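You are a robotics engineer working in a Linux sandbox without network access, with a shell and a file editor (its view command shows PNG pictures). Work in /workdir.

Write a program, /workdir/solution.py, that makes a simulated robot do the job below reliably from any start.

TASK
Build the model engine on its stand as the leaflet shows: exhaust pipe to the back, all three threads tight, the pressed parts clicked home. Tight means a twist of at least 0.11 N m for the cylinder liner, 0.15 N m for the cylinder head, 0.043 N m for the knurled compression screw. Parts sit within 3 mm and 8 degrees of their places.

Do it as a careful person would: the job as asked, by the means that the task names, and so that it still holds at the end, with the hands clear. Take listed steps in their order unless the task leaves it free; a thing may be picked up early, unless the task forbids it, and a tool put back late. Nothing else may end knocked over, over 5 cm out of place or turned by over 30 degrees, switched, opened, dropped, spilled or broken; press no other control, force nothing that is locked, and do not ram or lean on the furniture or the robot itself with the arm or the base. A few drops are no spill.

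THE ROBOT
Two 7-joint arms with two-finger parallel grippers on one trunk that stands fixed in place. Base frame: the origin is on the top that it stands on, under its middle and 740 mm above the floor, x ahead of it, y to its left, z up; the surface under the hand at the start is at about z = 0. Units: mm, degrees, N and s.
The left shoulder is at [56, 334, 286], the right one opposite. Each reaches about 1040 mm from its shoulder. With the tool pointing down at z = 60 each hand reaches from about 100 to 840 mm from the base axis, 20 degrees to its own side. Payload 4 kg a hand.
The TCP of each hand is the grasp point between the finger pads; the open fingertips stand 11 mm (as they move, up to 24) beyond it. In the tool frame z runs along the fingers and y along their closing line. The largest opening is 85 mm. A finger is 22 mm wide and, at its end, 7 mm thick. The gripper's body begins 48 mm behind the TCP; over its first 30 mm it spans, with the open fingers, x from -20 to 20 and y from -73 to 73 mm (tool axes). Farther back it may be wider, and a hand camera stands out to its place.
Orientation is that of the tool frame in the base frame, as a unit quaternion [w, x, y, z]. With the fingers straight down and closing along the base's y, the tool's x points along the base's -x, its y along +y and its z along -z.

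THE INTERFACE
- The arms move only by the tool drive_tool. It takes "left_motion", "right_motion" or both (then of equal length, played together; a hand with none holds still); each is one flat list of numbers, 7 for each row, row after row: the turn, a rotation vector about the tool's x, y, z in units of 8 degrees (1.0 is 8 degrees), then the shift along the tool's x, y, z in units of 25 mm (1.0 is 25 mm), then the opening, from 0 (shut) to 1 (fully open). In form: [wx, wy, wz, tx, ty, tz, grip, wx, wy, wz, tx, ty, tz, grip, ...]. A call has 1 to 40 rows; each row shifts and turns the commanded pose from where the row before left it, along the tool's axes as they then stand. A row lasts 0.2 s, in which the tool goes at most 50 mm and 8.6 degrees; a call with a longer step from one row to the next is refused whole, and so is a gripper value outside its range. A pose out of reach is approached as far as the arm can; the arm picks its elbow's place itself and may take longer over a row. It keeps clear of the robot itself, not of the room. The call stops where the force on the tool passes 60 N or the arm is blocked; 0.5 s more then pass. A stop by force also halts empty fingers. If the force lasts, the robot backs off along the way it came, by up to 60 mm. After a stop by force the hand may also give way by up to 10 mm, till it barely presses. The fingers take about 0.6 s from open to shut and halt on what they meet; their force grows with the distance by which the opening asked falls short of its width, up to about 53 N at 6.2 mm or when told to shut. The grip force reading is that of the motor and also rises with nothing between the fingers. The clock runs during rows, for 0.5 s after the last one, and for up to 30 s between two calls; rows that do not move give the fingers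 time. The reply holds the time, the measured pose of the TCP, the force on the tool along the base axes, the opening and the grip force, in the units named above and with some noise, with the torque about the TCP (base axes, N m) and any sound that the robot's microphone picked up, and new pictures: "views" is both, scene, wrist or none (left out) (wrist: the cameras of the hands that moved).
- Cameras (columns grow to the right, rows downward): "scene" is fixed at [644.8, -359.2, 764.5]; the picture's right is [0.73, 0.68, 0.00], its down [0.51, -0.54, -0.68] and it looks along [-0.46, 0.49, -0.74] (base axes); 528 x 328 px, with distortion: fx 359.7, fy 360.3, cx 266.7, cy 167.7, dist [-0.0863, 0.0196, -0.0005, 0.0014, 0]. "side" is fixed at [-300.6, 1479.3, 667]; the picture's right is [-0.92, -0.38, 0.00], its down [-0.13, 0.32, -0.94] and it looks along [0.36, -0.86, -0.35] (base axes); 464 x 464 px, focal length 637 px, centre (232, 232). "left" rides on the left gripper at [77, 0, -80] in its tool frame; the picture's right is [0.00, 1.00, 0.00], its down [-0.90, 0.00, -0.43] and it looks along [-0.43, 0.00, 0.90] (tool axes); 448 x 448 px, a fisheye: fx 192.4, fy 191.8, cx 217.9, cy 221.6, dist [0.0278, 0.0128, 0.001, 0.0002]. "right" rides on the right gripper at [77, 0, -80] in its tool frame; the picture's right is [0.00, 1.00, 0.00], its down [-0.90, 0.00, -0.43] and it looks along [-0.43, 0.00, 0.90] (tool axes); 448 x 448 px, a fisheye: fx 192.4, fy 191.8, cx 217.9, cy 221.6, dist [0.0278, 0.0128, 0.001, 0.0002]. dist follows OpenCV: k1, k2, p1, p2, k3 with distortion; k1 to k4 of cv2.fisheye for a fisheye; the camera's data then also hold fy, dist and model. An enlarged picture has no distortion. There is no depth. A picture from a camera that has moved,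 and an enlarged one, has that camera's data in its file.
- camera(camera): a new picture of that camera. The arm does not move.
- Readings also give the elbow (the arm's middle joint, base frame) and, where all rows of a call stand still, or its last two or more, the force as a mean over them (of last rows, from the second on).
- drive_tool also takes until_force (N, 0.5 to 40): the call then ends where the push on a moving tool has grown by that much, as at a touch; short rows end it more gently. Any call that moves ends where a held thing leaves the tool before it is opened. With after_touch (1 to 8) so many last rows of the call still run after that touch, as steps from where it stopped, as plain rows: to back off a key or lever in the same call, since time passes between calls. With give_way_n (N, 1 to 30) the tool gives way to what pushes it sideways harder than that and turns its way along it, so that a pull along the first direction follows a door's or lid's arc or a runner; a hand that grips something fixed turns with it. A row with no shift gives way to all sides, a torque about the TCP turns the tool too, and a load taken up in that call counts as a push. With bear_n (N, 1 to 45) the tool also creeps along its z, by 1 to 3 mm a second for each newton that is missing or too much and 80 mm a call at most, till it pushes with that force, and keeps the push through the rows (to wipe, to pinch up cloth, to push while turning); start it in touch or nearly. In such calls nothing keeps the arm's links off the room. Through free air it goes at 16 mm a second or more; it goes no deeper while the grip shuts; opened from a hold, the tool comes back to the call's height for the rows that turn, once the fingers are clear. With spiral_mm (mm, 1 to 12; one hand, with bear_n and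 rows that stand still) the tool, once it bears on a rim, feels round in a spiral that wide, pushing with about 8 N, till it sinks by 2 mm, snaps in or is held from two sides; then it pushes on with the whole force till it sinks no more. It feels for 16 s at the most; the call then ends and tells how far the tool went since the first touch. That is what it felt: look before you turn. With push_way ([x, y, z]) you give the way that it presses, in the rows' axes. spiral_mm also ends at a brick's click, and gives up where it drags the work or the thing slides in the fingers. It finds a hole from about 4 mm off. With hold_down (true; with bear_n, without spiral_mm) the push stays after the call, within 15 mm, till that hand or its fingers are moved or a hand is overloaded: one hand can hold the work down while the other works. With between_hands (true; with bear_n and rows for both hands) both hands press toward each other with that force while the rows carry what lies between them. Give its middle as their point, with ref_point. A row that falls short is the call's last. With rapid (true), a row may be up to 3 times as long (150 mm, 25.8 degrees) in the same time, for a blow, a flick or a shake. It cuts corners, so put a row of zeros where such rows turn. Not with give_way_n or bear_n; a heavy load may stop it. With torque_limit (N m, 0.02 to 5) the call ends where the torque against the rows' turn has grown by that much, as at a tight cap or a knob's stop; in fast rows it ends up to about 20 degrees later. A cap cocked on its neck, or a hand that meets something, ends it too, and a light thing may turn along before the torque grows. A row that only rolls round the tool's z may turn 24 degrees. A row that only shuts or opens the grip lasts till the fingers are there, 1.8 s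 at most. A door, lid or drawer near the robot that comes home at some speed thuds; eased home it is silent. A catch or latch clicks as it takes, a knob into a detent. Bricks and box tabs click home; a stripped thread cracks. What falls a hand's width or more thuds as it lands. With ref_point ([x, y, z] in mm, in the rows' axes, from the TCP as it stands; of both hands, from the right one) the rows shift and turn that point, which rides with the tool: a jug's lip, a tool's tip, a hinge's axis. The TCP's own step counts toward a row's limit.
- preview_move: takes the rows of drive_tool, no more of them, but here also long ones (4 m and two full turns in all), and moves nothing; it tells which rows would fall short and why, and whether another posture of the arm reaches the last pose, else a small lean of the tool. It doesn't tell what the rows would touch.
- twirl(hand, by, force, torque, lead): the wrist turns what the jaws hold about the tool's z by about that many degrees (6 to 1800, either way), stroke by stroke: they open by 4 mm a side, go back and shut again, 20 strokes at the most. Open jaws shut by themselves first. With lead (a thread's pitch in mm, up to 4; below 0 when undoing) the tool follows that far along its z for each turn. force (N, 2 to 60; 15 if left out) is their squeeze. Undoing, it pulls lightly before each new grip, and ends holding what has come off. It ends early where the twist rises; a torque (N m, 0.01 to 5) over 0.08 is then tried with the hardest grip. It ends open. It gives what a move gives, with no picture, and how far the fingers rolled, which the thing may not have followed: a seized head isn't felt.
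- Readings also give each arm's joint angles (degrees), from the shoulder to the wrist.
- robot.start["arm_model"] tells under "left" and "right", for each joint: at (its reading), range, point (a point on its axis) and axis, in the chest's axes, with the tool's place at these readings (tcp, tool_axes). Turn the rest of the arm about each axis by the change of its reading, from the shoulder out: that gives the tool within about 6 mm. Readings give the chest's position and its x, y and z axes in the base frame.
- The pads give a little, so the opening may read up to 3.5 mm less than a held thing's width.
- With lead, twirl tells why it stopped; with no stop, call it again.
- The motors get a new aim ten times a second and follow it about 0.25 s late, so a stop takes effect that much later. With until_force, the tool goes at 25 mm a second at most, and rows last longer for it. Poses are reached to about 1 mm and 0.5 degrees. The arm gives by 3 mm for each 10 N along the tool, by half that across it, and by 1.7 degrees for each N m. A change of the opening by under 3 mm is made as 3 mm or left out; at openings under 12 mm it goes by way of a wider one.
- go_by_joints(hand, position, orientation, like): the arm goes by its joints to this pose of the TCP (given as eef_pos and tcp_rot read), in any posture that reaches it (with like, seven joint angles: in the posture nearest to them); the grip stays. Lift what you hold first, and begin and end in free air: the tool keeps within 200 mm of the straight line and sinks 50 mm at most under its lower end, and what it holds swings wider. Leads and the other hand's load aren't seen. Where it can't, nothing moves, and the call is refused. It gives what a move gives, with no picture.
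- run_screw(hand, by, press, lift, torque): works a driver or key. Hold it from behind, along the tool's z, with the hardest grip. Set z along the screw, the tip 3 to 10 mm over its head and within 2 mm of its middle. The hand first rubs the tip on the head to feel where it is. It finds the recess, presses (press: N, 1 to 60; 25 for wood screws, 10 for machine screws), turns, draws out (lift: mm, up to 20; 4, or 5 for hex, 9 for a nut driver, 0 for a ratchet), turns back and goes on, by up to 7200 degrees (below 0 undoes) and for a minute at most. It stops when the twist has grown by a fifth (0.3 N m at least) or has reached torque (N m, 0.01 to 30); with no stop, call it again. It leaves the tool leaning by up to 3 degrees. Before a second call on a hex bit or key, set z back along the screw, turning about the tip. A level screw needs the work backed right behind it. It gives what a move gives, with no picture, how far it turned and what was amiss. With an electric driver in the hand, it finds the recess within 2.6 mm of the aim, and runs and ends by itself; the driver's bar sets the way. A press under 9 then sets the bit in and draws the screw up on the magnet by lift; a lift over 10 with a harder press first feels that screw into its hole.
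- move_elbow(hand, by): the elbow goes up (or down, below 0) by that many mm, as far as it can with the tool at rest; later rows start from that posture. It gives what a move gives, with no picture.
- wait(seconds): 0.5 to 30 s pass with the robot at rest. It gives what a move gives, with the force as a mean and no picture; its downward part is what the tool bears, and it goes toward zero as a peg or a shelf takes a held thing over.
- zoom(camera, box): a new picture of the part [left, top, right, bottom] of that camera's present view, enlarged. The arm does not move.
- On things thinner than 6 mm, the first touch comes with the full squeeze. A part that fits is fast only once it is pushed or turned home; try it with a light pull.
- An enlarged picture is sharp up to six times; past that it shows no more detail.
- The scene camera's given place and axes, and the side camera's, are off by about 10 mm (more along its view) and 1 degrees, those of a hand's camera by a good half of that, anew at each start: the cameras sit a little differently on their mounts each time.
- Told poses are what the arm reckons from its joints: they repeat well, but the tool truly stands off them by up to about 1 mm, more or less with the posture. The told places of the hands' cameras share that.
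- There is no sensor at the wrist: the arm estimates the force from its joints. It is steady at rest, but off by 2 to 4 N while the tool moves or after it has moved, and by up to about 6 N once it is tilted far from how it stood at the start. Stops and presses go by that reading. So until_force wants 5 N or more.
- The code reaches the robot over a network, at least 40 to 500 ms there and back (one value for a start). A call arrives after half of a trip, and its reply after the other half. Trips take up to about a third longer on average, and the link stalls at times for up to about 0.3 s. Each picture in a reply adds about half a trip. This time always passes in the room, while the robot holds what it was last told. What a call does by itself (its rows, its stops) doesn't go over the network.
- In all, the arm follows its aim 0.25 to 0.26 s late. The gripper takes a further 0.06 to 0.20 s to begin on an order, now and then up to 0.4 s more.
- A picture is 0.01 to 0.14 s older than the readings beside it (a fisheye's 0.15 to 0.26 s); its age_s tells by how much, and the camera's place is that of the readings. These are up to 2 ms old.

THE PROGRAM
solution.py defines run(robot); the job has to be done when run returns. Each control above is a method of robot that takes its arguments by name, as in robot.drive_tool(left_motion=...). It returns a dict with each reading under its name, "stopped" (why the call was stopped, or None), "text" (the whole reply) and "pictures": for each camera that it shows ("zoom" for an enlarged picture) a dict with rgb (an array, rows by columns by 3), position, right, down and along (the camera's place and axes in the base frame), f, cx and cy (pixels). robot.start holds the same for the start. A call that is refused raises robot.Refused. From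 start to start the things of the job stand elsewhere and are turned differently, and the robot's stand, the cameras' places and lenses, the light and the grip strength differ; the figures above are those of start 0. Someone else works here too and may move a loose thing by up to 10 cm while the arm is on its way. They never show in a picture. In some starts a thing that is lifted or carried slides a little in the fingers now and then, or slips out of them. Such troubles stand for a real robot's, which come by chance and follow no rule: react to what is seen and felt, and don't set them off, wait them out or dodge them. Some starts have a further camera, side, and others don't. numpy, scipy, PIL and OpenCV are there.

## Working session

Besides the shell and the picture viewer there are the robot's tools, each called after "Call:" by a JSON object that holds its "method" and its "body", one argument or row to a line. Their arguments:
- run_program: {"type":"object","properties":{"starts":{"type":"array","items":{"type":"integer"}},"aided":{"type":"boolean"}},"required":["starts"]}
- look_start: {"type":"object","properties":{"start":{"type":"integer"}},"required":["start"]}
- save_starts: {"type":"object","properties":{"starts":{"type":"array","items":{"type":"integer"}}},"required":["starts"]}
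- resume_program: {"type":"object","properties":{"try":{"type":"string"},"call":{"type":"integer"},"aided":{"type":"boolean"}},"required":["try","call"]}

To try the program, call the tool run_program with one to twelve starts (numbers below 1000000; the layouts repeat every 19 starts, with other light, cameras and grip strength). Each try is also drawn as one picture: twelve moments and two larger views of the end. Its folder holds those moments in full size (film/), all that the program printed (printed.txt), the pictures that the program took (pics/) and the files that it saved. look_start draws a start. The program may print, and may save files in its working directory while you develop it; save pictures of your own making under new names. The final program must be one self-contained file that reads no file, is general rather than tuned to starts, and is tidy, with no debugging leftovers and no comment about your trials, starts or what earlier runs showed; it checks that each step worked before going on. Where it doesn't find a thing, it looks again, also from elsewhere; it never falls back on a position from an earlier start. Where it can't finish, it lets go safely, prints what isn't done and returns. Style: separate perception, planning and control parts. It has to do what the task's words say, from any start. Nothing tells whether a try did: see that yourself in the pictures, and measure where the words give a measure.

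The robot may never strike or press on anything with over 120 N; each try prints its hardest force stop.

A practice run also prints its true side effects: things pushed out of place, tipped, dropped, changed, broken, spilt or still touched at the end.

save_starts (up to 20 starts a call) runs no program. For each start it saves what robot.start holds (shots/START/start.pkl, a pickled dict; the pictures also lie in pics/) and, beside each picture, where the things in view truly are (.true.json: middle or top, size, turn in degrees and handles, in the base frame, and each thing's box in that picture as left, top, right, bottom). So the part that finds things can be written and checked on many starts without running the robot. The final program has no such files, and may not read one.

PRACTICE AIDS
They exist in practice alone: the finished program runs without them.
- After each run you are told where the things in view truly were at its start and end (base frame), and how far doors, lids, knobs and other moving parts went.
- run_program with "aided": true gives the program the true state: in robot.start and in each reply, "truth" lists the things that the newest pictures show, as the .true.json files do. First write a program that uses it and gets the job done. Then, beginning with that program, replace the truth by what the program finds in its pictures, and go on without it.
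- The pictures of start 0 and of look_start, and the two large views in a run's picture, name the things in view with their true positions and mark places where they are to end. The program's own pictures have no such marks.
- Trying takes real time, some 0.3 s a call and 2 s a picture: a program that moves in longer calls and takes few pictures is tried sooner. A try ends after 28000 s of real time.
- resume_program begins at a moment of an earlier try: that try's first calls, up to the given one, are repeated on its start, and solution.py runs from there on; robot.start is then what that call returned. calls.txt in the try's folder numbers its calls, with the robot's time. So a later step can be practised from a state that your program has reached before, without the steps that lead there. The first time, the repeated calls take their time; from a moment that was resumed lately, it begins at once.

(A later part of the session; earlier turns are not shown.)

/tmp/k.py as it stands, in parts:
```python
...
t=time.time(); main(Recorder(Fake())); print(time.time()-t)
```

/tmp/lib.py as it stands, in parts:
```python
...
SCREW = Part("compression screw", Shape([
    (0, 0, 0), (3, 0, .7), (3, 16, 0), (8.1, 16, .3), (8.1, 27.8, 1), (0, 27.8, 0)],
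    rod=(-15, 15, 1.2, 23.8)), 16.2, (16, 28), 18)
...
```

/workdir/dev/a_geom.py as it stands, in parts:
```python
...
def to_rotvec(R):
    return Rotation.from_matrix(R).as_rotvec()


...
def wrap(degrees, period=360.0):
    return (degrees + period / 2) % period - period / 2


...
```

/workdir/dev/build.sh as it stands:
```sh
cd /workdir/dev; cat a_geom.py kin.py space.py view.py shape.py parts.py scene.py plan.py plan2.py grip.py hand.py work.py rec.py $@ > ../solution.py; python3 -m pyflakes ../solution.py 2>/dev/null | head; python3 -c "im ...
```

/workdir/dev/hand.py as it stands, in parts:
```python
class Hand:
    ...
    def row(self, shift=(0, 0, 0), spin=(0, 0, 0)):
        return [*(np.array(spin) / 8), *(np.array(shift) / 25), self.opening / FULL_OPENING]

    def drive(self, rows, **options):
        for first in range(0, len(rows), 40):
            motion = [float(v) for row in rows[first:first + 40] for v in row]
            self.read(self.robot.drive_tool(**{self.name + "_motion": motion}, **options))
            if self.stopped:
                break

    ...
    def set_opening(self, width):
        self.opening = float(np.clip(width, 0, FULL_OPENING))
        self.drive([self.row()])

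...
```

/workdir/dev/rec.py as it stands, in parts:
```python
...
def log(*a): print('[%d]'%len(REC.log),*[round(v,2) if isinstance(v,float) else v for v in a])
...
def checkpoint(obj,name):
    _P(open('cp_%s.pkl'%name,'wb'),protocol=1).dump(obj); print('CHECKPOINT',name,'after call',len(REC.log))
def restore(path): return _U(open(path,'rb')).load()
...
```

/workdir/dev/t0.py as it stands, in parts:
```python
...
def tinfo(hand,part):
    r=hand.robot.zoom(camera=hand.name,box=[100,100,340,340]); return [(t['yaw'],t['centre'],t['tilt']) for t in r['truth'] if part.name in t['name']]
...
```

```bash
cd /workdir/dev; cat hand.py work.py
```

```text
class Hand:
    """Moves one arm and keeps its latest readings."""

    def __init__(self, robot, name, scene):
        self.robot, self.name = robot, name
        self.chain = Chain(robot.start, name)
        self.planner = Planner(self.chain, scene)
        self.lens = robot.start["pictures"][name]
        self.mount = np.zeros(3), np.eye(3)
        self.stand = None
        self.load = np.zeros((0, 4))
        self.sounds = []
        self.read(robot.start)
        self.opening = min(self.width, FULL_OPENING)

    def read(self, reply):
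        self.p = np.array(reply[self.name + "_eef_pos"], float)
        self.R = from_quat(reply[self.name + "_tcp_rot"])
        self.q = np.array(reply[self.name + "_joint angles"], float)
        self.force = np.array(reply[self.name + "_force"], float)
        self.torque = np.array(reply[self.name + "_wrist_torque"], float)
        self.width = float(reply[self.name + "_width"])
        self.grasp_force = float(reply[self.name + "_grasp_force"])
        self.text, self.stopped = reply["text"], reply["stopped"]
        if self.stopped and "held thing left" in self.stopped and len(self.load):
            self.load = np.zeros((0, 4))
            raise Lost("the part slipped out of the fingers")

    def spheres(self):
        return np.vstack([hand_spheres(self.width), self.load])

    def holds(self, part):
        return part.width - 4.5 < self.width < part.width + 2.5 and self.width > self.opening + 0.8

    def fingers(self):
        """The fingers as they block the camera's sight."""
        tip = fingertip(self.width)
        return [Box(self.p + self.R @ [0, side * (self.width / 2 + 7), tip - 25], [22, 13, 50], self.R) for side in (-1, 1)]

    def solids(self):
        joints = self.chain.forward(self.q[None])[2][0]
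        links = [Cylinder(joints[a] - 40 * unit(joints[b] - joints[a]), joints[b] + 40 * unit(joints[b] - joints[a]),
                          ARM_RADIUS) for a, b in ((1, 3), (3, 5), (5, 6))]
        return links + [Box(self.p + self.R @ [15, 0, -70], [180, 150, 200], self.R)]

    def rows(self, p, R, step, swing=8.0):
        spin = to_rotvec(self.R.T @ R)
        count = int(max(1, np.ceil(np.linalg.norm(p - self.p) / step), np.ceil(np.degrees(np.linalg.norm(spin)) / swing)))
        rows = []
        for i in range(count):
            shift = (self.R @ from_rotvec(spin * i / count)).T @ (p - self.p) / count
            rows.append(self.row(shift, np.degrees(spin) / count))
        return rows

    def row(self, shift=(0, 0, 0), spin=(0, 0, 0)):
        return [*(np.array(spin) / 8), *(np.array(shift) / 25), self.opening / FULL_OPENING]

    def drive(self, rows, **options):
        for first in range(0, len(rows), 40):
            motion = [float(v) for row in rows[first:first + 40] for v in row]
            self.read(self.robot.drive_tool(**{self.name + "_motion": motion}, **options))
            if self.stopped:
                break

    def line(self, p, R=None, step=25.0, **options):
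        self.drive(self.rows(np.asarray(p, float), self.R if R is None else R, step), **options)

    def settle(self, p, R=None, within=0.6):
        """Corrects what the arm falls short of a pose."""
        R = self.R if R is None else R
        for _ in range(4):
            spin = np.degrees(to_rotvec(self.R.T @ R))
            if np.linalg.norm(self.p - p) < within and np.linalg.norm(spin) < 0.6:
                break
            self.drive([self.row(0.7 * self.R.T @ (p - self.p), 0.7 * spin)])

    def set_opening(self, width):
        self.opening = float(np.clip(width, 0, FULL_OPENING))
        self.drive([self.row()])

    def travel(self, goal, without=()):
        """Goes to a posture by a free way."""
        for q in self.planner.route(self.q, goal, self.spheres(), without):
            p, R, _, _ = self.chain.forward(q[None])
            try:
                self.read(self.robot.go_by_joints(hand=self.name, position=p[0].tolist(), orientation=to_quat(R[0]),
                                                  like=q.tolist()))
            except self.robot.Refused:
                self.trace(q)
            if self.stopped:
                raise NoWay(self.stopped)

    def trace(self, goal):
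        """Leads the tool along the way that the joints would take it."""
        count = 1 + int(np.abs(goal - self.q).sum() / 3)
        p, R, _, _ = self.chain.forward(self.q + np.linspace(0, 1, count + 1)[:, None] * (goal - self.q))
        self.drive([self.row(R[i].T @ (p[i + 1] - p[i]), np.degrees(to_rotvec(R[i].T @ R[i + 1])))
                    for i in range(count)])

    @property
    def parked(self):
        return np.abs(self.q - PARKED)[:6].max() < 12

    def park(self):
        if not self.parked:
            self.travel(np.append(PARKED[:6], self.q[6]))

    def camera(self, p=None, R=None):
        """The place and axes of the hand's camera."""
        p, R = (self.p, self.R) if p is None else (p, R)
        axes = R @ CAMERA_AXES
        return p + R @ CAMERA_AT + axes @ self.mount[0], axes @ self.mount[1]

    def zoom(self, target, radius):
        """An enlarged picture of the ball of this radius about a point."""
        place, axes = self.camera()
        frame = frame_about(target - place)
        ring = np.radians(np.arange(0, 360, 30))
        rays = (target - place + radius * (np.outer(np.cos(ring), frame[:, 0]) + np.outer(np.sin(ring), frame[:, 1]))) @ axes
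        pixels = fisheye_pixels(self.lens, rays)
        middle = (pixels.min(axis=0) + pixels.max(axis=0)) / 2
        half = max(12.0, np.ptp(pixels, axis=0).max() / 2)
        size = np.array(self.lens["rgb"].shape[1::-1])
        box = np.concatenate([np.clip(middle - half, 0, size - 16), np.clip(middle + half, 16, size)])
        picture = self.robot.zoom(camera=self.name, box=[int(round(v)) for v in box])["pictures"]["zoom"]
        return View(picture, self)


PARKED = np.array([0.0, -28.0, 0.0, 62.0, 0.0, 95.0, 0.0])


def fisheye_pixels(lens, rays):
    across = np.maximum(np.hypot(rays[:, 0], rays[:, 1]), 1e-9)
    theta = np.arctan2(across, rays[:, 2])
    bent = theta * (1 + sum(k * theta ** (2 * i + 2) for i, k in enumerate(lens["dist"][:4])))
    return rays[:, :2] * (bent / across)[:, None] * [lens["f"], lens.get("fy", lens["f"])] + [lens["cx"], lens["cy"]]


def slanted(bearing, tilt):
    return turn(Z, bearing) @ turn(Y, tilt) @ Z


def stiffness(shift, spin):
    """A prior's weights from the deviations to be expected, in mm and degrees."""
    return np.diag(1 / np.append(np.broadcast_to(shift, 3), np.radians(np.broadcast_to(spin, 3))) ** 2)


class Cell:
    """Both hands and what they know; the basic acts of looking, taking and putting."""

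    def __init__(self, robot):
        self.scene = Scene(robot.start)
        self.hands = [Hand(robot, name, self.scene) for name in ("left", "right")]
        for hand, other in zip(self.hands, self.hands[::-1]):
            hand.planner.other = other

    def use(self, hand):
        hand.planner.other.park()
        return hand

    def calibrate(self, hand):
        stand, side = self.scene.stand, np.sign(hand.chain.base[1])
        views = []
        for yaw, pitch, place in ((180, 10, (-60, -20, 250)), (90 * side, 10, (0, 0, 190)), (20 * side, 25, (75, -20, 260)),
                                  (20 * side, 25, (-75, -20, 260)), (30 * side, -20, (0, 0, 230)),
                                  (-70 * side, 5, (0, -40, 200))):
            R = np.array([tool_frame(yaw + extra, pitch) for extra in (0, 25, -25, 50, -50)])
            p = stand.at([0, 0, 45]) - R @ (CAMERA_AT + CAMERA_AXES @ place)
            q, cost = hand.planner.postures(p, R)
            good = np.isfinite(cost) & (hand.planner.room(q, hand.spheres()) > 20)
            if good.any():
                hand.travel(q[np.argmax(good)])
                views.append(hand.zoom(stand.at([0, 0, 35]), 115))
        hand.stand, fit = calibrate(hand, views, stand)
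        log("calibrated", hand.name, len(views), hand.stand.origin, hand.stand.yaw, fit)
        return fit

    def views_of(self, hand, point, radius, count=3, distance=190.0, tilt=28.0, without=()):
        """Pictures of a place from several sides."""
        views = []
        first = heading(hand.camera()[0] - point)
        for bearing in (0, 120, 240, 60, 180, 300):
            if len(views) < count:
                posture = choose_view(hand, point, distance, slanted(first + bearing, tilt))
                if posture is not None:
                    try:
                        hand.travel(posture)
                    except NoWay:
                        continue
                    views.append(hand.zoom(point, radius))
                    views[-1].blockers = hand.fingers() + self.scene.solids(without)
        return views

    def nearest_hand(self, point):
        def awkwardness(hand):
            reach = np.linalg.norm((point - hand.chain.base)[:2])
            return max(reach - 330, 4 * (330 - reach)) - 80 * (not hand.parked)
        return min(self.hands, key=awkwardness)

    def measure(self, hand, part, near):
        """The pose of a part that lies near a point, or None if it is not there."""
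        views = self.views_of(self.use(hand), near, part.shape.reach + 16, without=(part,))
        if len(views) < 2:
            return None
        pose = search(part.shape, near, views)
        if part.even and pose.axis[2] < 0:
            pose = rate(Pose(part.shape, pose.centre, pose.rot @ turn(X, 180)), views)
        log("measured", part.name, hand.name, len(views), pose.centre, "tilt %.1f fit %.2f" % (pose.tilt, pose.fit), true_of(part))
        if pose.fit < 0.38:
            return None
        if pose.tilt < 3:
            pose = Pose(part.shape, pose.centre, turn(Z, heading(pose.rot[:, 0])))
        pose.hand = hand
        self.scene.poses[part] = pose
        return pose

    def take(self, grip):
        """Takes a part and lifts it. Returns its pose in the hand."""
        hand, part = self.use(grip.hand), grip.part
        if hand.width < grip.opening + 10:
            hand.set_opening(min(FULL_OPENING, grip.opening + 25))
        hand.travel(grip.posture)
        view = hand.zoom(grip.pose.centre, part.shape.reach + 12)
        view.blockers = hand.fingers() + self.scene.solids((part,))
        seen = refine(grip.pose, [view], prior=(grip.pose, stiffness((2, 2, 0.1), 0.1)))
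        log("hover", part.name, seen.centre - grip.pose.centre, "fit %.2f" % seen.fit)
        if seen.fit < 0.33 or np.linalg.norm(seen.centre - grip.pose.centre) > 3:
            raise Lost("the %s is no longer where it was seen" % part.name)
        p = grip.p + seen.centre - grip.pose.centre
        hand.opening = grip.opening
        hand.line(p + 22 * Z, grip.R)
        hand.settle(p + 22 * Z, grip.R, 1.2)
        hand.line(p, grip.R, step=5, until_force=9)
        if np.linalg.norm(hand.p - p) > 2.5:
            hand.line(p + HOVER * Z)
            raise Lost("the fingers met something on the way to the %s" % part.name)
        hand.settle(p, grip.R, 0.9)
        expected = seen.seen_from(hand.p, hand.R)
        hand.set_opening(part.width - part.squeeze)
        log("gripped", part.name, hand.width, hand.grasp_force, hand.force)
        if not hand.holds(part):
            hand.set_opening(grip.opening)
            hand.line(p + HOVER * Z)
            raise Lost("the fingers did not close on the %s" % part.name)
        expected.centre[1] = 0
        hand.load = load_spheres(expected)
        del self.scene.poses[part]
        self.scene.rough.pop(part, None)
        hand.line(p + HOVER * Z, grip.R, step=10)
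        return self.check_held(hand, part, expected)

    def check_held(self, hand, part, held):
        """Looks at the part in the hand and returns how it sits there now."""
        if not hand.holds(part):
            raise Lost("the %s slipped out of the fingers" % part.name)
        expected = held.carried(hand.p, hand.R)
        view = hand.zoom(expected.centre, part.shape.reach + 8)
        view.blockers = hand.fingers()
        seen = in_hand(expected, view)
        found = seen.seen_from(hand.p, hand.R)
        log("in hand", part.name, found.centre - held.centre, np.degrees(np.cross(held.axis, found.axis)), "fit %.2f" % seen.fit)
        hand.load = load_spheres(found)
        return found

    def let_go(self, hand, part, held):
        self.scene.poses[part] = held.carried(hand.p, hand.R)
        hand.load = np.zeros((0, 4))
        hand.set_opening(part.width + 9)
        hand.line(hand.p + 20 * Z, step=10)
        hand.line(hand.p + (HOVER - 20) * Z)

    def set_down(self, hand, part, held, goal, posture):
        hand.travel(posture)
        held = self.check_held(hand, part, held)
        lying = goal.tilt > 45
        spot = goal.centre * [1, 1, 0] + goal.bottom() * Z
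        goal = min(rest_poses(held, spot, lying), key=lambda pose: np.linalg.norm(to_rotvec(tool_for(held, pose)[1].T @ hand.R)))
        p, R = tool_for(held, goal)
        hand.line(p + 5 * Z, R, step=12)
        hand.line(p - 2 * Z, R, step=1.0, until_force=5)
        log("set down", hand.p - p, hand.force, hand.stopped)
        self.let_go(hand, part, held)

    def plan_fit(self, part, pose, goals, without):
        """A grip with which the part can go straight to its place, or None."""
        options = []
        grips = straight_grips(part, pose)
        for hand in self.hands:
            for grip in feasible(grips, hand)[:6]:
                goal, posture, cost = best_goal(hand, part, grip.held, goals(hand), without)
                if np.isfinite(cost):
                    options.append((grip.cost + cost + 0.6 * (hand is not pose.hand), grip))
        return min(options, key=lambda option: option[0])[1] if options else None

    def fetch(self, part, goals, without):
        """Gets a part into a hand, so that it can be fitted."""
        hand = self.nearest_hand(self.scene.place_of(part))
        for _ in range(8):
            try:
                pose = self.measure(hand, part, self.scene.place_of(part))
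                if pose is None:
                    raise Lost("not there")
                grip = self.plan_fit(part, pose, goals, without)
                if grip is None:
                    grip, goal, posture = self.plan_turn(part, pose)
                    log("turn", grip.hand.name, grip.lean, grip.held.centre, grip.cost, goal.centre, goal.tilt)
                    if grip.hand is hand:
                        self.set_down(hand, part, self.take(grip), goal, posture)
                elif grip.hand is hand:
                    return hand, self.take(grip)
                hand = grip.hand
            except Lost as e:
                log("LOST", e)
                hand.load = np.zeros((0, 4)); hand.set_opening(60); hand.robot.camera(camera=hand.name)
                self.scene.poses.pop(part, None)
                self.scene.rough[part] = np.array([t for n, t in TRUE.items() if part.name in n][0]["centre"])

    def plan_turn(self, part, pose):
        """A grip and a place to set the part down, so that it can be taken better afterwards."""
        for lying in (False, True):
            grips = turning_grips(part, pose, lying) + ([] if lying else straight_grips(part, pose))
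            options = []
            for hand in self.hands:
                tried = set()
                for grip in feasible(grips, hand):
                    if grip.lean in tried or len(tried) >= 4:
                        continue
                    tried.add(grip.lean)
                    for rank, spot in enumerate(self.scene.free_spots(part, pose.centre)[:5]):
                        goals = rest_poses(grip.held, spot, lying)
                        onward = onward_costs(self.hands, part, goals) if lying else 0.0
                        goal, posture, cost = best_goal(hand, part, grip.held, goals, (part,), onward)
                        if np.isfinite(cost):
                            options.append((grip.cost + cost + 0.3 * rank + 0.5 * (hand is not pose.hand), grip, goal, posture))
                            break
            if options:
                return min(options, key=lambda option: option[0])[1:]
        raise NoWay("no way to take hold of the %s" % part.name)


def in_hand(expected, view):
    """The pose of a held part, which may have slid or turned between the pads."""
    frame = np.kron(np.eye(2), view.R)
    prior = frame @ stiffness((1.5, 0.5, 1.5), (1.0, 6.0, 1.0)) @ frame.T
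    best = refine(expected, [view], prior=(expected, prior))
    return best
```

```bash
cd /workdir/dev; for f in rec.py t0.py t1.py t2.py off.py hist.py loadlog.py devlib.py mont.py t_over.py t_fit.py t_show.py t_collect.py; do echo "#### $f"; cat $f; done; ls ../runs
```

```text
#### rec.py


# ---- development only ----
import pickle, time
np.set_printoptions(precision=2, suppress=True, linewidth=170)
class Recorder:
    def __init__(s, robot, verbose=False):
        s.robot=robot; s.start=robot.start; s.Refused=robot.Refused; s.log=[]; s.verbose=verbose; s.tag=''
    def __getattr__(s, name):
        f=getattr(s.robot,name)
        def g(**k):
            try: r=f(**k)
            except s.Refused as x:
                s.log.append((name,k,{'refused':str(x),'pictures':{}},s.tag)); print('   REFUSED',len(s.log),name,str(x)[:150]); raise
            e={a:b for a,b in r.items() if a!='pictures'}
            e['pictures']={c:{a:(b if a!='rgb' else cv2.imencode('.png',b)[1]) for a,b in p.items()} for c,p in (r.get('pictures') or {}).items()}
            s.log.append((name,k,e,s.tag))
            if r.get('truth'): TRUE.update(truth(r))
            x=extra(r)
            if name not in('zoom','camera') and (s.verbose or any(w in x for w in ('sound','hear','click','crack','thud','stopped','block'))): print('   >',len(s.log),name,x[:400])
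            return r
        return g
    def save(s):
        pickle.dump({'start':s.start,'log':s.log},open('log.pkl','wb'))
def truth(r):
    return {t['name']:t for t in r['truth']}
def extra(r):
    keys=('clock','left_','right_','chest ')
    return ' | '.join(l for l in r['text'].split('\n') if not l.startswith(keys) and 'joints allow' not in l)

TRUE={}
def true_of(part):
    for n,t in TRUE.items():
        if part.name in n: return 'true %s t%s'%(t['centre'],t['tilt'])
    return ''
def log(*a): print('[%d]'%len(REC.log),*[round(v,2) if isinstance(v,float) else v for v in a])
def truth_scene(cell,T):
    sc=cell.scene; b=np.array(T['engine board']['centre']); c=np.array(T['engine crankcase']['centre']); l=T['model engine leaflet']
    Rl=turn(Z,l['yaw']+90); foot=np.array(l['centre'])*[1,1,0]-Rl@[97,0,0]; Rt=Rl@turn(Y,26)
    sc.board=Box([b[0],b[1],7.5],[240,660,15]); sc.stand=Stand(c*[1,1,0]+[0,-5,15],0)
    sc.fixed.update({'board':sc.board,'leaflet':Box(foot+Rt@[60,0,150],[120,430,310],Rt),'shirt':Box([b[0]+129,b[1]-490,65],[230,210,130]),
          'wallR':Box([300,b[1]-750,500],[2000,200,1000]),'wallL':Box([300,b[1]+720,500],[2000,200,1000])})
    for p in KIT:
        for n,t in T.items():
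            if p.name in n: sc.rough[p]=np.array(t['centre'])-(np.array([10,7,0]) if p is RING else 0)
class _P(pickle.Pickler):
    def persistent_id(s,o):
        if isinstance(o,Recorder): return 'rec'
        if isinstance(o,Part): return 'p:'+o.name
        if isinstance(o,Shape): return 's:'+[p.name for p in KIT if p.shape is o][0]
        if isinstance(o,type) and o.__name__ in globals() and globals()[o.__name__] is o and o.__module__==__name__: return 'c:'+o.__name__
class _U(pickle.Unpickler):
    def persistent_load(s,i):
        if i=='rec': return REC
        if i[0]=='c': return globals()[i[2:]]
        p=[p for p in KIT if p.name==i[2:]][0]
        return p if i[0]=='p' else p.shape
def checkpoint(obj,name):
    _P(open('cp_%s.pkl'%name,'wb'),protocol=1).dump(obj); print('CHECKPOINT',name,'after call',len(REC.log))
def restore(path): return _U(open(path,'rb')).load()
def run(robot):
    global REC
    REC=Recorder(robot)
    if robot.start.get('truth'): TRUE.update(truth(robot.start))
    try: main(REC)
    finally: REC.save()
#### t0.py
def stood(part,foot,yaws=range(0,360,15)):
    return [Pose(part.shape,foot+part.shape.length/2*Z,turn(Z,y)) for y in yaws]
def over(cell,part,goals,without,rise):
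    hand,held=cell.fetch(part,goals,without)
    goal,posture,cost=best_goal(hand,part,held,goals(hand),without)
    hand.travel(posture); held=cell.check_held(hand,part,held)
    p,R=tool_for(held,goal)
    hand.line(p+(rise+3)*Z,R,step=12); hand.settle(p+rise*Z,R)
    return hand,held,goal,p,R
def tinfo(hand,part):
    r=hand.robot.zoom(camera=hand.name,box=[100,100,340,340]); return [(t['yaw'],t['centre'],t['tilt']) for t in r['truth'] if part.name in t['name']]
def probe(hand,p,R,forces=(15,30,44),below=1):
    hand.line(p-below*Z,R,step=2,until_force=6); log('touch',hand.p-p,hand.force)
    for f in forces:
        hand.drive([hand.row()]*4,bear_n=f); log('bear',f,hand.p-p,hand.force)
def press(cell,hand,top,R,forces):
    hand.set_opening(0); p=top+fingertip(0)*Z
    hand.line(p+6*Z,R,step=15); hand.settle(p+6*Z,R)
    probe(hand,p,R,forces,6); hand.line(p+60*Z)
#### t1.py
def stood(part,foot,yaws=range(0,360,15)):
    return [Pose(part.shape,foot+part.shape.length/2*Z,turn(Z,y)) for y in yaws]
def over(cell,part,goals,without,rise):
    hand,held=cell.fetch(part,goals,without)
    goal,posture,cost=best_goal(hand,part,held,goals(hand),without)
    hand.travel(posture); held=cell.check_held(hand,part,held)
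    p,R=tool_for(held,goal)
    hand.line(p+(rise+3)*Z,R,step=12); hand.settle(p+rise*Z,R)
    return hand,held,goal,p,R
def main(robot):
    cell=Cell(robot); truth_scene(cell,TRUE)
    for h in cell.hands: h.park()
    for h in cell.hands: cell.calibrate(cell.use(h))
    checkpoint(cell,'cal')
    part=LINER; goals=lambda h: stood(part,h.stand.at(Stand.BORE-6*Z))
    hand,held,goal,p,R=over(cell,part,goals,(part,),29)
    checkpoint((cell,hand,held,goal,p,R),'over')
    robot.verbose=True
    hand.line(p-1*Z,R,step=2,until_force=6); log(hand.p-p,hand.force)
    hand.drive([hand.row()]*3,bear_n=8); log(hand.p-p,hand.force)
    checkpoint((cell,hand,held,goal,p,R),'on')
    for i in range(3):
        hand.read(robot.twirl(hand=hand.name,by=360,force=20,torque=0.14,lead=1.0)); log(hand.p-p,hand.force,hand.q[6],hand.width)
        hand.zoom(goal.centre,50); log(true_of(part))
#### t2.py
def main(robot):
    cell,hand,held,goal,p,R=restore('/workdir/runs/017_start9/cp_screw.pkl'); part=SCREW; hand.load=np.zeros((0,4))
    def spin(deg,rate,lead=0,**o):
        n=int(np.ceil(abs(deg)/rate)); q=hand.q[6]; hand.drive([hand.row([0,0,lead*deg/360/n],[0,0,deg/n])]*n,**o); return q-hand.q[6]
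    for k in range(8):
        a=spin(180 if k else 90,8,0.8,torque_limit=0.08); log(k,'turned',a,hand.p-p,hand.force,hand.torque,hand.grasp_force,(hand.stopped or '')[:90],tinfo(hand,part))
        if hand.stopped and k>0: break
        hand.set_opening(40); spin(-180,24); hand.set_opening(16.2-3)
    checkpoint((cell,hand,held,goal,p,R),'screw2'); robot.verbose=True
    for tq in (0.08,0.08,0.12,0.16,0.2,0.3,0.45):
        a=spin(20,1,0.8,torque_limit=tq); log(tq,'turned',a,hand.torque,tinfo(hand,part))
        hand.set_opening(22); hand.set_opening(16.2-(3 if tq<0.16 else 7))
#### off.py
import sys,types,pickle,glob; sys.path.insert(0,'/workdir/dev')
import numpy as np
from loadlog import load,zooms
from mont import mont
from devlib import draw
def open_solution(modname=None):
    g=sys._getframe(1).f_globals
    exec(compile(open('/workdir/solution.py').read(),'/workdir/solution.py','exec'),g)
    class R: start={}; Refused=Exception
    g['REC']=g['Recorder'](R())
class End(BaseException): pass
class Fake:
    class Refused(Exception): pass
    def __init__(s,L,stop=None): s.start=L['start']; s.log=L['log'][:stop]; s.i=0
    def __getattr__(s,name):
        def g(**k):
            if s.i>=len(s.log): raise End()
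            n,kk,e,tag=s.log[s.i]; s.i+=1
            if n!=name: print('DIVERGED at',s.i,n,name); raise End()
            if 'refused' in e: raise s.Refused(e['refused'])
            return e
        return g
def replay(run,stop=None,quiet=True,src=None):
    """runs the try's own program on its recorded replies; returns the frames at the end"""
    import io,contextlib,os,traceback
    g=sys._getframe(1).f_globals; L=load(run)
    exec(compile(src or open('/workdir/solution.py').read(),'/workdir/solution.py','exec'),g)
    g['REC']=R=g['Recorder'](Fake(L,stop)); R.light=True; g['TRUE'].update(g['truth'](L['start']) if L['start'].get('truth') else {}); g['checkpoint']=lambda *a:None
    try:
        with contextlib.redirect_stdout(io.StringIO() if quiet else sys.stdout): g['main'](R)
    except BaseException as e:
        tb=e.__traceback__; fr={}
        while tb: fr[tb.tb_frame.f_code.co_name]=tb.tb_frame.f_locals; tb=tb.tb_next
        print(repr(e),list(fr)); return fr
#### hist.py
import sys; sys.path.insert(0,'/workdir/dev')
from loadlog import *
np.set_printoptions(precision=1,suppress=True,linewidth=200)
L=load(sys.argv[1]); a,b=int(sys.argv[2]),int(sys.argv[3]); name=sys.argv[4] if len(sys.argv)>4 else None
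for i,(n,k,e,tag) in enumerate(L['log'],1):
    if not a<=i<=b: continue
    h=k.get('hand') or k.get('camera') or ('left' if 'left_motion' in k else 'right')
    if h+'_eef_pos' in e:
        o={x:y for x,y in k.items() if 'motion' not in x and x not in('hand','position','orientation','like')}
        print(i,n[:5],h[0],'t%.0f'%e['clock'],np.array(e[h+'_eef_pos']),'F',np.array(e[h+'_force']),'Tz %.3f'%e[h+'_wrist_torque'][2],'w',e[h+'_width'],len(k.get(h+'_motion',[]))//7 or '',o or '',(e['stopped'] or '')[:70])
    else: print(i,n,[(t['centre'],t['tilt'],t['yaw']) for t in e.get('truth',[]) if name and name in t['name']])
#### loadlog.py
import pickle, cv2, numpy as np, glob
def load(run):
    d=sorted(glob.glob(f'/workdir/runs/{run}' if run.endswith('/') else f'/workdir/runs/{run}*'))[0] if not run.startswith('/') else run
    L=pickle.load(open(d+'/log.pkl','rb'))
    last=L['start']
    for name,k,e,tag in L['log']:
        if 'left_eef_pos' in e: last=e
        else: e['state']=last
        for c,p in e['pictures'].items():
            p['rgb']=cv2.imdecode(p['rgb'],cv2.IMREAD_COLOR)
    return L
def zooms(L,pref=''):
    return [(tag,k['camera'],e['pictures']['zoom'],e['state']) for name,k,e,tag in L['log'] if name=='zoom' and tag.startswith(pref)]
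def proj(p,P):
    d=np.asarray(P,float)-p['position']; z=d@p['along']
    return np.stack([p['cx']+p['f']*(d@p['right'])/z,p['cy']+p['f']*(d@p['down'])/z],-1),z
#### devlib.py
import sys,time; sys.path.insert(0,'/workdir/dev')
from loadlog import *; from mont import mont
def lib(*names):
    g=sys._getframe(1).f_globals
    exec(compile(''.join(open('/workdir/dev/'+n+'.py').read() for n in names),'lib','exec'),g)
    open('/tmp/lib.py','w').write(''.join(open('/workdir/dev/'+n+'.py').read() for n in names))
np.set_printoptions(precision=2,suppress=True,linewidth=170)
class FH:
    def __init__(s,name): s.name=name; s.mount=(np.zeros(3),np.eye(3))
def views_of(L,pref,hands,View,from_quat):
    out=[]
    for tag,h,p,e in zooms(L,pref):
        H=hands[h]; H.p=np.array(e[h+'_eef_pos']); H.R=from_quat(e[h+'_tcp_rot']); H.width=e[h+'_width']
        out.append(View(p,H))
    return out
def draw(v,P,k=2,col=(255,255,0),im=None):
    if im is None: im=cv2.resize(v.rgb,None,fx=k,fy=k,interpolation=cv2.INTER_CUBIC)
    for u,w in v.project(P): cv2.circle(im,(int(round((u+.5)*k-.5)),int(round((w+.5)*k-.5))),0 if k<3 else 1,col,-1)
    return im
RUNS=['008_start0','009_start1/','009_start2','009_start5','009_start7','009_start8','009_start9','009_start12','009_start14','009_start15','008_start16','009_start18']

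import pickle
from scipy.spatial.transform import Rotation as _R
def hands_of(r):
    M=pickle.load(open('/workdir/dev/mounts_cam.pkl','rb')); H={h:FH(h) for h in('left','right')}
    for h in H: H[h].mount=(M[r,h][:3],_R.from_rotvec(M[r,h][3:]).as_matrix())
    return H
#### mont.py
import sys
from PIL import Image, ImageDraw
def mont(files,out='/tmp/v.png',cols=3,size=448,rot=0):
    n=len(files);rows=(n+cols-1)//cols
    im=Image.new('RGB',(cols*size,rows*size))
    for i,f in enumerate(files):
        a=Image.open(f).convert('RGB') if isinstance(f,str) else Image.fromarray(f)
        if rot: a=a.rotate(rot)
        k=size/max(a.size); a=a.resize((int(a.size[0]*k),int(a.size[1]*k)),Image.LANCZOS)
        if isinstance(f,str): ImageDraw.Draw(a).text((3,3),f.split('/')[-1],fill=(255,255,0))
        im.paste(a,((i%cols)*size,(i//cols)*size))
    im.save(out)
if __name__=='__main__':
    mont(sys.argv[3:],cols=int(sys.argv[1]),size=int(sys.argv[2]))
#### t_over.py
from devlib import *
lib('a_geom','kin','space','view')
ims=[]
for r in [RUNS[i] for i in (0,4,8,9)]:
    L=load(r); V=views_of(L,'over',hands_of(r),View,from_quat)
    xs,ys=np.meshgrid(np.arange(640,-20,-1.),np.arange(600,-600,-1.),indexing='ij'); P=np.dstack([xs,ys,0*xs+10])
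    out=np.zeros(xs.shape+(3,),np.uint8); best=np.full(xs.shape,-1e9)
    for v in V:
        px=v.project(P).astype(np.float32); im=cv2.remap(v.rgb,px,None,cv2.INTER_LINEAR); s=np.where(v.inside(px),-np.abs(px-224).max(2),-1e9)
        m=s>best; out[m]=im[m]; best[m]=s[m]
    ims.append(out)
im=np.vstack([np.hstack(ims[:2]),np.hstack(ims[2:])]); cv2.imwrite('/tmp/v.png',cv2.resize(im,None,fx=.75,fy=.75,interpolation=cv2.INTER_AREA)[...,::-1])
#### t_fit.py
from devlib import *
lib('a_geom','kin','space','view','shape')
exec(open(sys.argv[1]).read())
names=[n for n in PROF if len(sys.argv)<3 or any(a in n for a in sys.argv[2:])]
rng=np.random.default_rng(0); out={}
try: out=pickle.load(open('fits.pkl','rb'))
except: pass
for r in RUNS:
    L=load(r); H=hands_of(r); T={t['name']:t for t in L['start']['truth']}
    for n in names:
        V=views_of(L,n,H,View,from_quat)
        if not V: continue
        S=Shape(*PROF[n]); c=np.array(T[n]['centre']); t=time.time()
        p=search(S,c+rng.normal(0,3,3),V)
        riv=[q.score for q in getattr(p,'rivals',[]) if angle_between(q.axis,p.axis)>30]
        out[r,n]=(p.centre,p.rot)
        print(r[4:].ljust(8),n[-8:].ljust(8),len(V),p.centre-c,'tilt %.1f/%d'%(p.tilt,T[n]['tilt']),'fit %.2f sc %.0f riv %.0f'%(p.fit,p.score,max(riv+[0])),'yaw %.0f'%heading(p.rot[:,0]) if S.rod else '','%.1fs'%(time.time()-t))
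pickle.dump(out,open('fits.pkl','wb'))
#### t_show.py
from devlib import *
lib('a_geom','kin','space','view','shape')
exec(open(sys.argv[1]).read())
out=pickle.load(open('fits.pkl','rb')); ims=[]
for a in sys.argv[2:]:
    n,s,idx=(a.split(':')+['012'])[:3]
    n=[k for k in PROF if n in k][0]; r=[k for k in RUNS if k.strip('/').endswith('start'+s)][0]
    V=views_of(load(r),n,hands_of(r),View,from_quat); p=Pose(Shape(*PROF[n]),*out[r,n])
    for i,v in enumerate(V):
        if str(i) not in idx: continue
        v.rgb=(255*(v.rgb/255.)**0.6).astype(np.uint8)
        im=draw(v,p.edges(v)[0],k=3); c=(v.project(p.centre)*3).astype(int); h=int(p.shape.reach*v.scale(p.centre)*3.2)
        ims.append(im[max(0,c[1]-h):c[1]+h,max(0,c[0]-h):c[0]+h])
mont(ims,cols=3,size=520)
#### t_collect.py
class View:
    def __init__(s,p,h): s.p=p
class TScene:
    def __init__(s,T):
        b=np.array(T['engine board']['centre']); c=np.array(T['engine crankcase']['centre']); l=T['model engine leaflet']
        Rl=turn(Z,l['yaw']+90); foot=np.array(l['centre'])*[1,1,0]-Rl@[97,0,0]; Rt=Rl@turn(Y,26)
        s.d={'table':Box([300,0,-50],[2000,2000,100]),'board':Box([b[0],b[1],7.5],[240,660,15]),'stand':Box(c,[100,210,88]),
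          'leaflet':Box(foot+Rt@[60,0,150],[120,430,310],Rt),'mast':Cylinder([0,0,0],[0,0,65],55),'br':Box([-15,0,62],[180,60,125]),'pole':Cylinder([0,0,100],[-200,0,1000],22),
          'L':Cylinder([60,330,0],[60,330,330],55),'R':Cylinder([60,-330,0],[60,-330,330],55),'shirt':Box([b[0]+129,b[1]-480,65],[230,220,130]),
          'tank':Box(T['fuel tank']['centre'],[44,44,60]),
          'wallR':Box([300,b[1]-750,500],[2000,200,1000]),'wallL':Box([300,b[1]+720,500],[2000,200,1000])}
    def solids(s,without=()): return [v for k,v in s.d.items() if k not in without]
    def columns_near(s,base): return ('L' if base[1]>0 else 'R',)
def run(robot):
    robot=Recorder(robot)
    try: main(robot)
    finally: robot.save()
def main(robot):
    T=truth(robot.start); sc=TScene(T)
    L=Hand(robot,'left',sc);Rr=Hand(robot,'right',sc); L.planner.other=Rr; Rr.planner.other=L
    L.park(); Rr.park()
    c=np.array(T['engine crankcase']['centre'])+[0,5,10]
    def look(H,tag,target,dist,toward,rads):
        q=choose_view(H,np.array(target,float),dist,toward)
        if q is None: print('no view',tag); return
        try: H.travel(q)
        except NoWay as e: print(tag,e); return
        if np.abs(H.q-q).max()>12: print(tag,'dq',H.q-q)
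        robot.tag=tag
        for r in rads: H.zoom(np.array(target,float),r)
    def dirn(az,tilt): return turn(Z,az)@turn(Y,tilt)@Z
    for H,sg in ((L,1),(Rr,-1)):
        for y in (-sg*30,sg*200):
            q,cost=H.planner.postures(np.array([[400,y,380.]]),tool_frame(sg*40,10)[None]); H.travel(q[0]); robot.tag='over'
            robot.camera(camera=H.name)
            for x in (170,390):
                H.zoom(np.array([x,y*1.3,10.]),150)
        for yaw,pitch in ((sg*20,25),(sg*90,10),(180,10),(-sg*70,5),(sg*30,-20)):
            R=tool_frame(yaw,pitch); p=c-R@(CAMERA_AT+CAMERA_AXES[:,2]*230)
            q,cost=H.planner.postures(p[None],R[None])
            if np.isfinite(cost[0]) and H.planner.room(q,H.spheres())[0]>15:
                H.travel(q[0]); robot.tag='stand'; H.zoom(c,115)
            else: print('skip',H.name,yaw,pitch)
        for n,t in T.items():
            if n.startswith(('engine','model','club','carbon')): continue
            p=np.array(t['centre']); d=[np.linalg.norm(p[:2]-[60,330]),np.linalg.norm(p[:2]-[60,-330])]
            use=0 if (d[0]<d[1] and d[0]>300) or d[1]<300 else 1
            if (L,Rr)[use] is not H: continue
            for az in (90,210,330):
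                look(H,n,p,200,dirn(az,27),[max(t['size'][:3])*0.5+18])
        H.park()
002_start0
003_start0
004_start3
005_start3
006_start3
007_start3
008_start0
008_start16
009_start1
009_start12
009_start14
009_start15
009_start18
009_start2
009_start5
009_start7
009_start8
009_start9
010_start2
011_start2
012_start2
013_start5
014_start9
015_start9
016_start9
017_start9
018_start9
019_start9
020_start9
```

```bash
cd /workdir; cat runs/020_start9/printed.txt | cut -c1-260 | tail -40; echo; cat runs/017_start9/printed.txt | cut -c1-220 | tail -50; python3 dev/hist.py 020_start9 1 60
```

```text
[2] 0 turned 81.5 [ 1.24 -1.96 -0.56] [-0.2 -4.7  3.5] [ 0.1  -0.04 -0.08] 32.8  [(151.0, [275.0, 15.0, 153.0], 0)]
   > 6 drive_tool stopped in row 22 (right hand): the torque grew by the amount asked; the commanded pose is now the measured one
[7] 1 turned 131.2 [ 0.74 -1.26 -2.26] [-1.2 -0.8 -3.2] [-0.06 -0.18 -0.08] 18.4 stopped in row 22 (right hand): the torque grew by the amount asked; the commanded pose is [(-8.0, [275.0, 15.0, 152.0], 0)]
CHECKPOINT screw2 after call 7
   > 8 drive_tool stopped in row 12 (right hand): the torque grew by the amount asked; the commanded pose is now the measured one
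[9] 0.08 turned 7.9 [-0.33  0.24  0.  ] [(-18.0, [275.0, 15.0, 152.0], 0)]
   > 10 drive_tool 
   > 11 drive_tool 
   > 12 drive_tool 
[13] 0.08 turned 16.5 [-0.03  0.35 -0.02] [(-38.0, [275.0, 15.0, 152.0], 0)]
   > 14 drive_tool 
   > 15 drive_tool 
   > 16 drive_tool 
[17] 0.12 turned 16.4 [ 0.06  0.   -0.04] [(-58.0, [275.0, 15.0, 152.0], 0)]
   > 18 drive_tool 
   > 19 drive_tool 
   > 20 drive_tool 
[21] 0.16 turned 17.6 [-0.15  0.12 -0.01] [(-78.0, [275.0, 15.0, 152.0], 0)]
   > 22 drive_tool 
   > 23 drive_tool 
   > 24 drive_tool 
[25] 0.2 turned 16.0 [ 0.23 -0.13 -0.11] [(-98.0, [275.0, 15.0, 152.0], 0)]
   > 26 drive_tool 
   > 27 drive_tool 
   > 28 drive_tool 
[29] 0.3 turned 4.9 [-0.03 -0.2   0.01] [(-119.0, [275.0, 15.0, 152.0], 0)]
   > 30 drive_tool 
   > 31 drive_tool 
   > 32 drive_tool 
[33] 0.45 turned -3.8 [-0.02  0.02 -0.03] [(-138.0, [275.0, 15.0, 152.0], 0)]
   > 34 drive_tool 
   > 35 drive_tool 

   > 1 drive_tool stopped in row 7 (left hand): the force on the tool changed by as much as was asked; the commanded pose now lies on the row's line, as far along as the tool got
[1] touch [ 0.06  0.03 -1.77] [ 2.  -0.8  2.5]
[2] bear 10 [-0.04  0.03 -1.87] [ 2.2 -0.1 10.4]
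   > 12 drive_tool stopped in row 5 (left hand): the force on the tool changed by as much as was asked; the commanded pose now lies on the row's line, as far along as the tool got
[12] touch [-0.2  -0.17  1.2 ] [1.5 0.1 1. ]
   > 13 drive_tool heard: snap
[13] bear 30 [-0.2  -0.17 -0.5 ] [-2.5  4.4 31.1]
[14] bear 45 [-0.3  -0.17 -0.6 ] [-4.6  7.3 45.8]
[16] [(-102.0, [275.0, 15.0, 129.0], 0)]
[22] measured cylinder head left 3 [ 262.24 -350.34   11.26] tilt 0.9 fit 0.71 true [262.0, -350.0, 12.0] t0
[25] hover cylinder head [ 0.23 -0.04  0.01] fit 0.64
[31] gripped cylinder head 42.2 31.4 [0.8 1.6 1.5]
[33] in hand cylinder head [-0.33 -0.49  0.04] [-0.13 -0.93  0.  ] fit 0.73
[35] in hand cylinder head [-0.24  0.21  0.51] [ 0.07  1.51 -0.01] fit 0.72
   > 40 drive_tool stopped in row 11 (left hand): the force on the tool changed by as much as was asked; the commanded pose now lies on the row's line, as far along as the tool got
[40] touch [0.19 0.13 3.35] [ 1.1  1.2 -0.3]
[41] bear 8 [0.19 0.03 3.35] [-0.2  3.3  8.6]
CHECKPOINT head after call 41
   > 42 twirl fingers rolled: 940.0 | strokes: 6
[44] 0.2 [-0.31  0.63  1.25] [ 1.4 -0.5 -0.9] [(-160.0, [275.0, 15.0, 133.0], 0)] [(-104.0, [287.0, 12.0, 93.0], 0)]
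   > 45 twirl fingers rolled: 143.0 | strokes: 3 | stopped: the twist at the wrist rose to the torque asked for
[47] 0.2 [-0.11  0.83  1.05] [ 0.4 -0.1  0.7] [(51.0, [275.0, 15.0, 133.0], 0)] [(-103.0, [287.0, 12.0, 93.0], 0)]
   > 48 twirl fingers rolled: 13.0 | strokes: 2 | stopped: the twist at the wrist rose to the torque asked for
[50] 0.3 [0.09 0.73 1.15] [-0.4  0.  -0.4] [(50.0, [275.0, 15.0, 133.0], 0)] [(-103.0, [287.0, 12.0, 93.0], 0)]
   > 51 twirl fingers rolled: 2.0 | strokes: 2 | stopped: the twist at the wrist rose to the torque asked for
[53] 0.4 [0.49 0.43 1.15] [-0.4  0.3  1.4] [(43.0, [275.0, 15.0, 133.0], 0)] [(-101.0, [287.0, 13.0, 93.0], 0)]
   > 54 twirl fingers rolled: 2.0 | strokes: 2 | stopped: the twist at the wrist rose to the torque asked for
[56] 0.55 [0.59 0.03 0.85] [ 1.8 -0.7  0. ] [(33.0, [275.0, 15.0, 133.0], 0)] [(-104.0, [287.0, 12.0, 93.0], 0)]
[69] measured compression screw right 3 [ 374.52 -269.9    30.52] tilt 0.9 fit 0.58 true [375.0, -270.0, 29.0] t0
[71] hover compression screw [-1.08  0.11  0.  ] fit 0.63
[75] gripped compression screw 16.3 33.0 [-0.5  0.4 -0.3]
[77] in hand compression screw [-0.47 -0.29 -0.1 ] [-0.35 -0.34 -0.  ] fit 0.69
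[79] in hand compression screw [-0.09  0.04  0.11] [-0.14  0.1  -0.  ] fit 0.68
   > 83 drive_tool stopped in row 8 (right hand): the force on the tool changed by as much as was asked; the commanded pose now lies on the row's line, as far along as the tool got
[83] touch [ 0.84 -0.16 -0.46] [-0.1  0.   1.5]
[84] bear 5 [ 0.94 -0.06 -0.46] [ 0. -1.  4.]
[85] 67.65 [(-119.0, [275.0, 15.0, 153.0], 0)]
CHECKPOINT screw after call 85
1 drive r t733 [276.5  13.4 182.3] F [-0.2 -4.7  3.5] Tz -0.080 w 16.3 12 {'torque_limit': 0.08} 
2 zoom []
3 drive r t735 [276.4  13.3 182.2] F [-0.8 -0.6 -0.3] Tz -0.090 w 40.1 1  
4 drive r t738 [275.3  15.4 181.8] F [ 0.2 -0.4 -2.2] Tz -0.040 w 40.1 8  
5 drive r t739 [275.1  14.6 181.1] F [-1.7 -2.4  0.1] Tz -0.030 w 16.3 1  
6 drive r t744 [276.   14.1 180.6] F [-1.2 -0.8 -3.2] Tz -0.080 w 16.3 23 {'torque_limit': 0.08} stopped in row 22 (right hand): the torque grew by the amount asked; t
7 zoom []
8 drive r t747 [276.   14.  180.6] F [ 1.3  2.3 -0.5] Tz 0.000 w 16.3 20 {'torque_limit': 0.08} stopped in row 12 (right hand): the torque grew by the amount asked; t
9 zoom []
10 drive r t748 [276.   14.  180.5] F [ 1.2  2.4 -0.7] Tz 0.000 w 22.4 1  
11 drive r t750 [276.   14.  180.5] F [ 1.2  2.1 -0.5] Tz 0.000 w 16.3 1  
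12 drive r t754 [275.8  13.8 180.4] F [1.9 0.4 0.4] Tz -0.020 w 16.3 20 {'torque_limit': 0.08} 
13 zoom []
14 drive r t756 [275.8  13.8 180.4] F [2.2 0.9 0.3] Tz -0.020 w 22.4 1  
15 drive r t757 [275.8  13.8 180.4] F [1.4 0.4 0.4] Tz -0.030 w 16.3 1  
16 drive r t761 [275.7  13.6 180.4] F [-0.1 -0.3 -1.2] Tz -0.040 w 16.3 20 {'torque_limit': 0.12} 
17 zoom []
18 drive r t763 [275.7  13.6 180.3] F [-0.3 -0.3 -0.9] Tz -0.040 w 22.4 1  
19 drive r t764 [275.7  13.6 180.3] F [-0.3 -0.4 -0.9] Tz -0.030 w 16.3 1  
20 drive r t769 [275.6  13.7 180.2] F [-1.4 -1.4 -1.4] Tz -0.010 w 16.3 20 {'torque_limit': 0.16} 
21 zoom []
22 drive r t770 [275.7  14.1 180.4] F [ 1.2 -0.3 -1.4] Tz -0.010 w 22.4 1  
23 drive r t772 [275.5  14.  180.5] F [ 1.   0.1 -0.4] Tz -0.030 w 16.3 1  
24 drive r t776 [275.5  13.9 180.4] F [-1.4 -1.2 -3. ] Tz -0.110 w 16.3 20 {'torque_limit': 0.2} 
25 zoom []
26 drive r t777 [275.5  13.9 180.4] F [-0.6 -1.6 -3.2] Tz -0.110 w 22.4 1  
27 drive r t779 [275.4  13.9 180.4] F [-0.5 -1.8 -3.5] Tz -0.120 w 16.3 1  
28 drive r t784 [275.4  13.9 180.3] F [-2.   0.7 -1.8] Tz 0.010 w 16.3 20 {'torque_limit': 0.3} 
29 zoom []
30 drive r t786 [276.   13.1 180.3] F [ 0.5 -0.1 -1.4] Tz -0.050 w 22.4 1  
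31 drive r t787 [275.4  13.9 180.3] F [-0.1 -1.2  0.6] Tz -0.060 w 16.3 1  
32 drive r t792 [275.4  13.9 180.4] F [-2.4  2.7 -1.2] Tz -0.030 w 16.3 20 {'torque_limit': 0.45} 
33 zoom []
34 drive r t793 [276.4  13.8 180.7] F [ 0.9  1.8 -0.5] Tz -0.080 w 22.4 1  
35 drive r t795 [275.9  14.3 180.6] F [-2.1  2.1 -2.1] Tz -0.100 w 16.3 1  
```

View /workdir/start0/pics/000_scene.png

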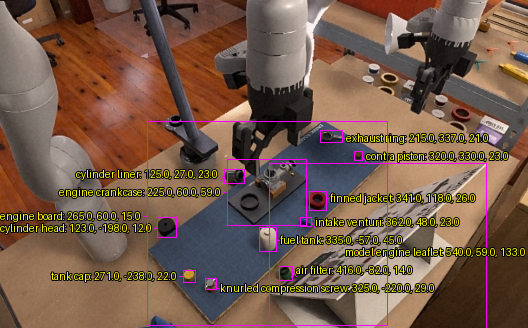

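```bash
cd /workdir/dev; cat > t2.py <<'EOF'
def main(robot):
    cell,hand,held,goal,p,R=restore('/workdir/runs/017_start9/cp_screw.pkl'); part=SCREW; hand.load=np.zeros((0,4))
    def spin(deg,rate,lead=0,**o):
        n=int(np.ceil(abs(deg)/rate)); R0=hand.R.copy(); hand.drive([hand.row([0,0,lead*deg/360/n],[0,0,deg/n])]*n+[hand.row()]*3,**o); return np.degrees(to_rotvec(R0.T@hand.R))[2]
    last=None; stuck=0
    for k in range(12):
        for j in range(3 if k==0 else 6):
            a=spin(30,6,0.8); t=tinfo(hand,part)
            log(k,j,'turned %.1f'%a,hand.p-p,hand.force,'Tz %.3f'%hand.torque[2],hand.width,hand.grasp_force,(hand.stopped or '')[:60],t)
            if last is not None and t and abs(wrap(t[0][0]-last,180))<15: stuck+=1
            if t: last=t[0][0]
            if stuck>=2: break
        if stuck>=2: break
        hand.set_opening(40); spin(-180,24); hand.set_opening(16.2-3); log('regrip Tz %.3f'%hand.torque[2])
    checkpoint((cell,hand,held,goal,p,R),'screw2')
EOF
sh build.sh t0.py t2.py
```

```text
(no output)
```

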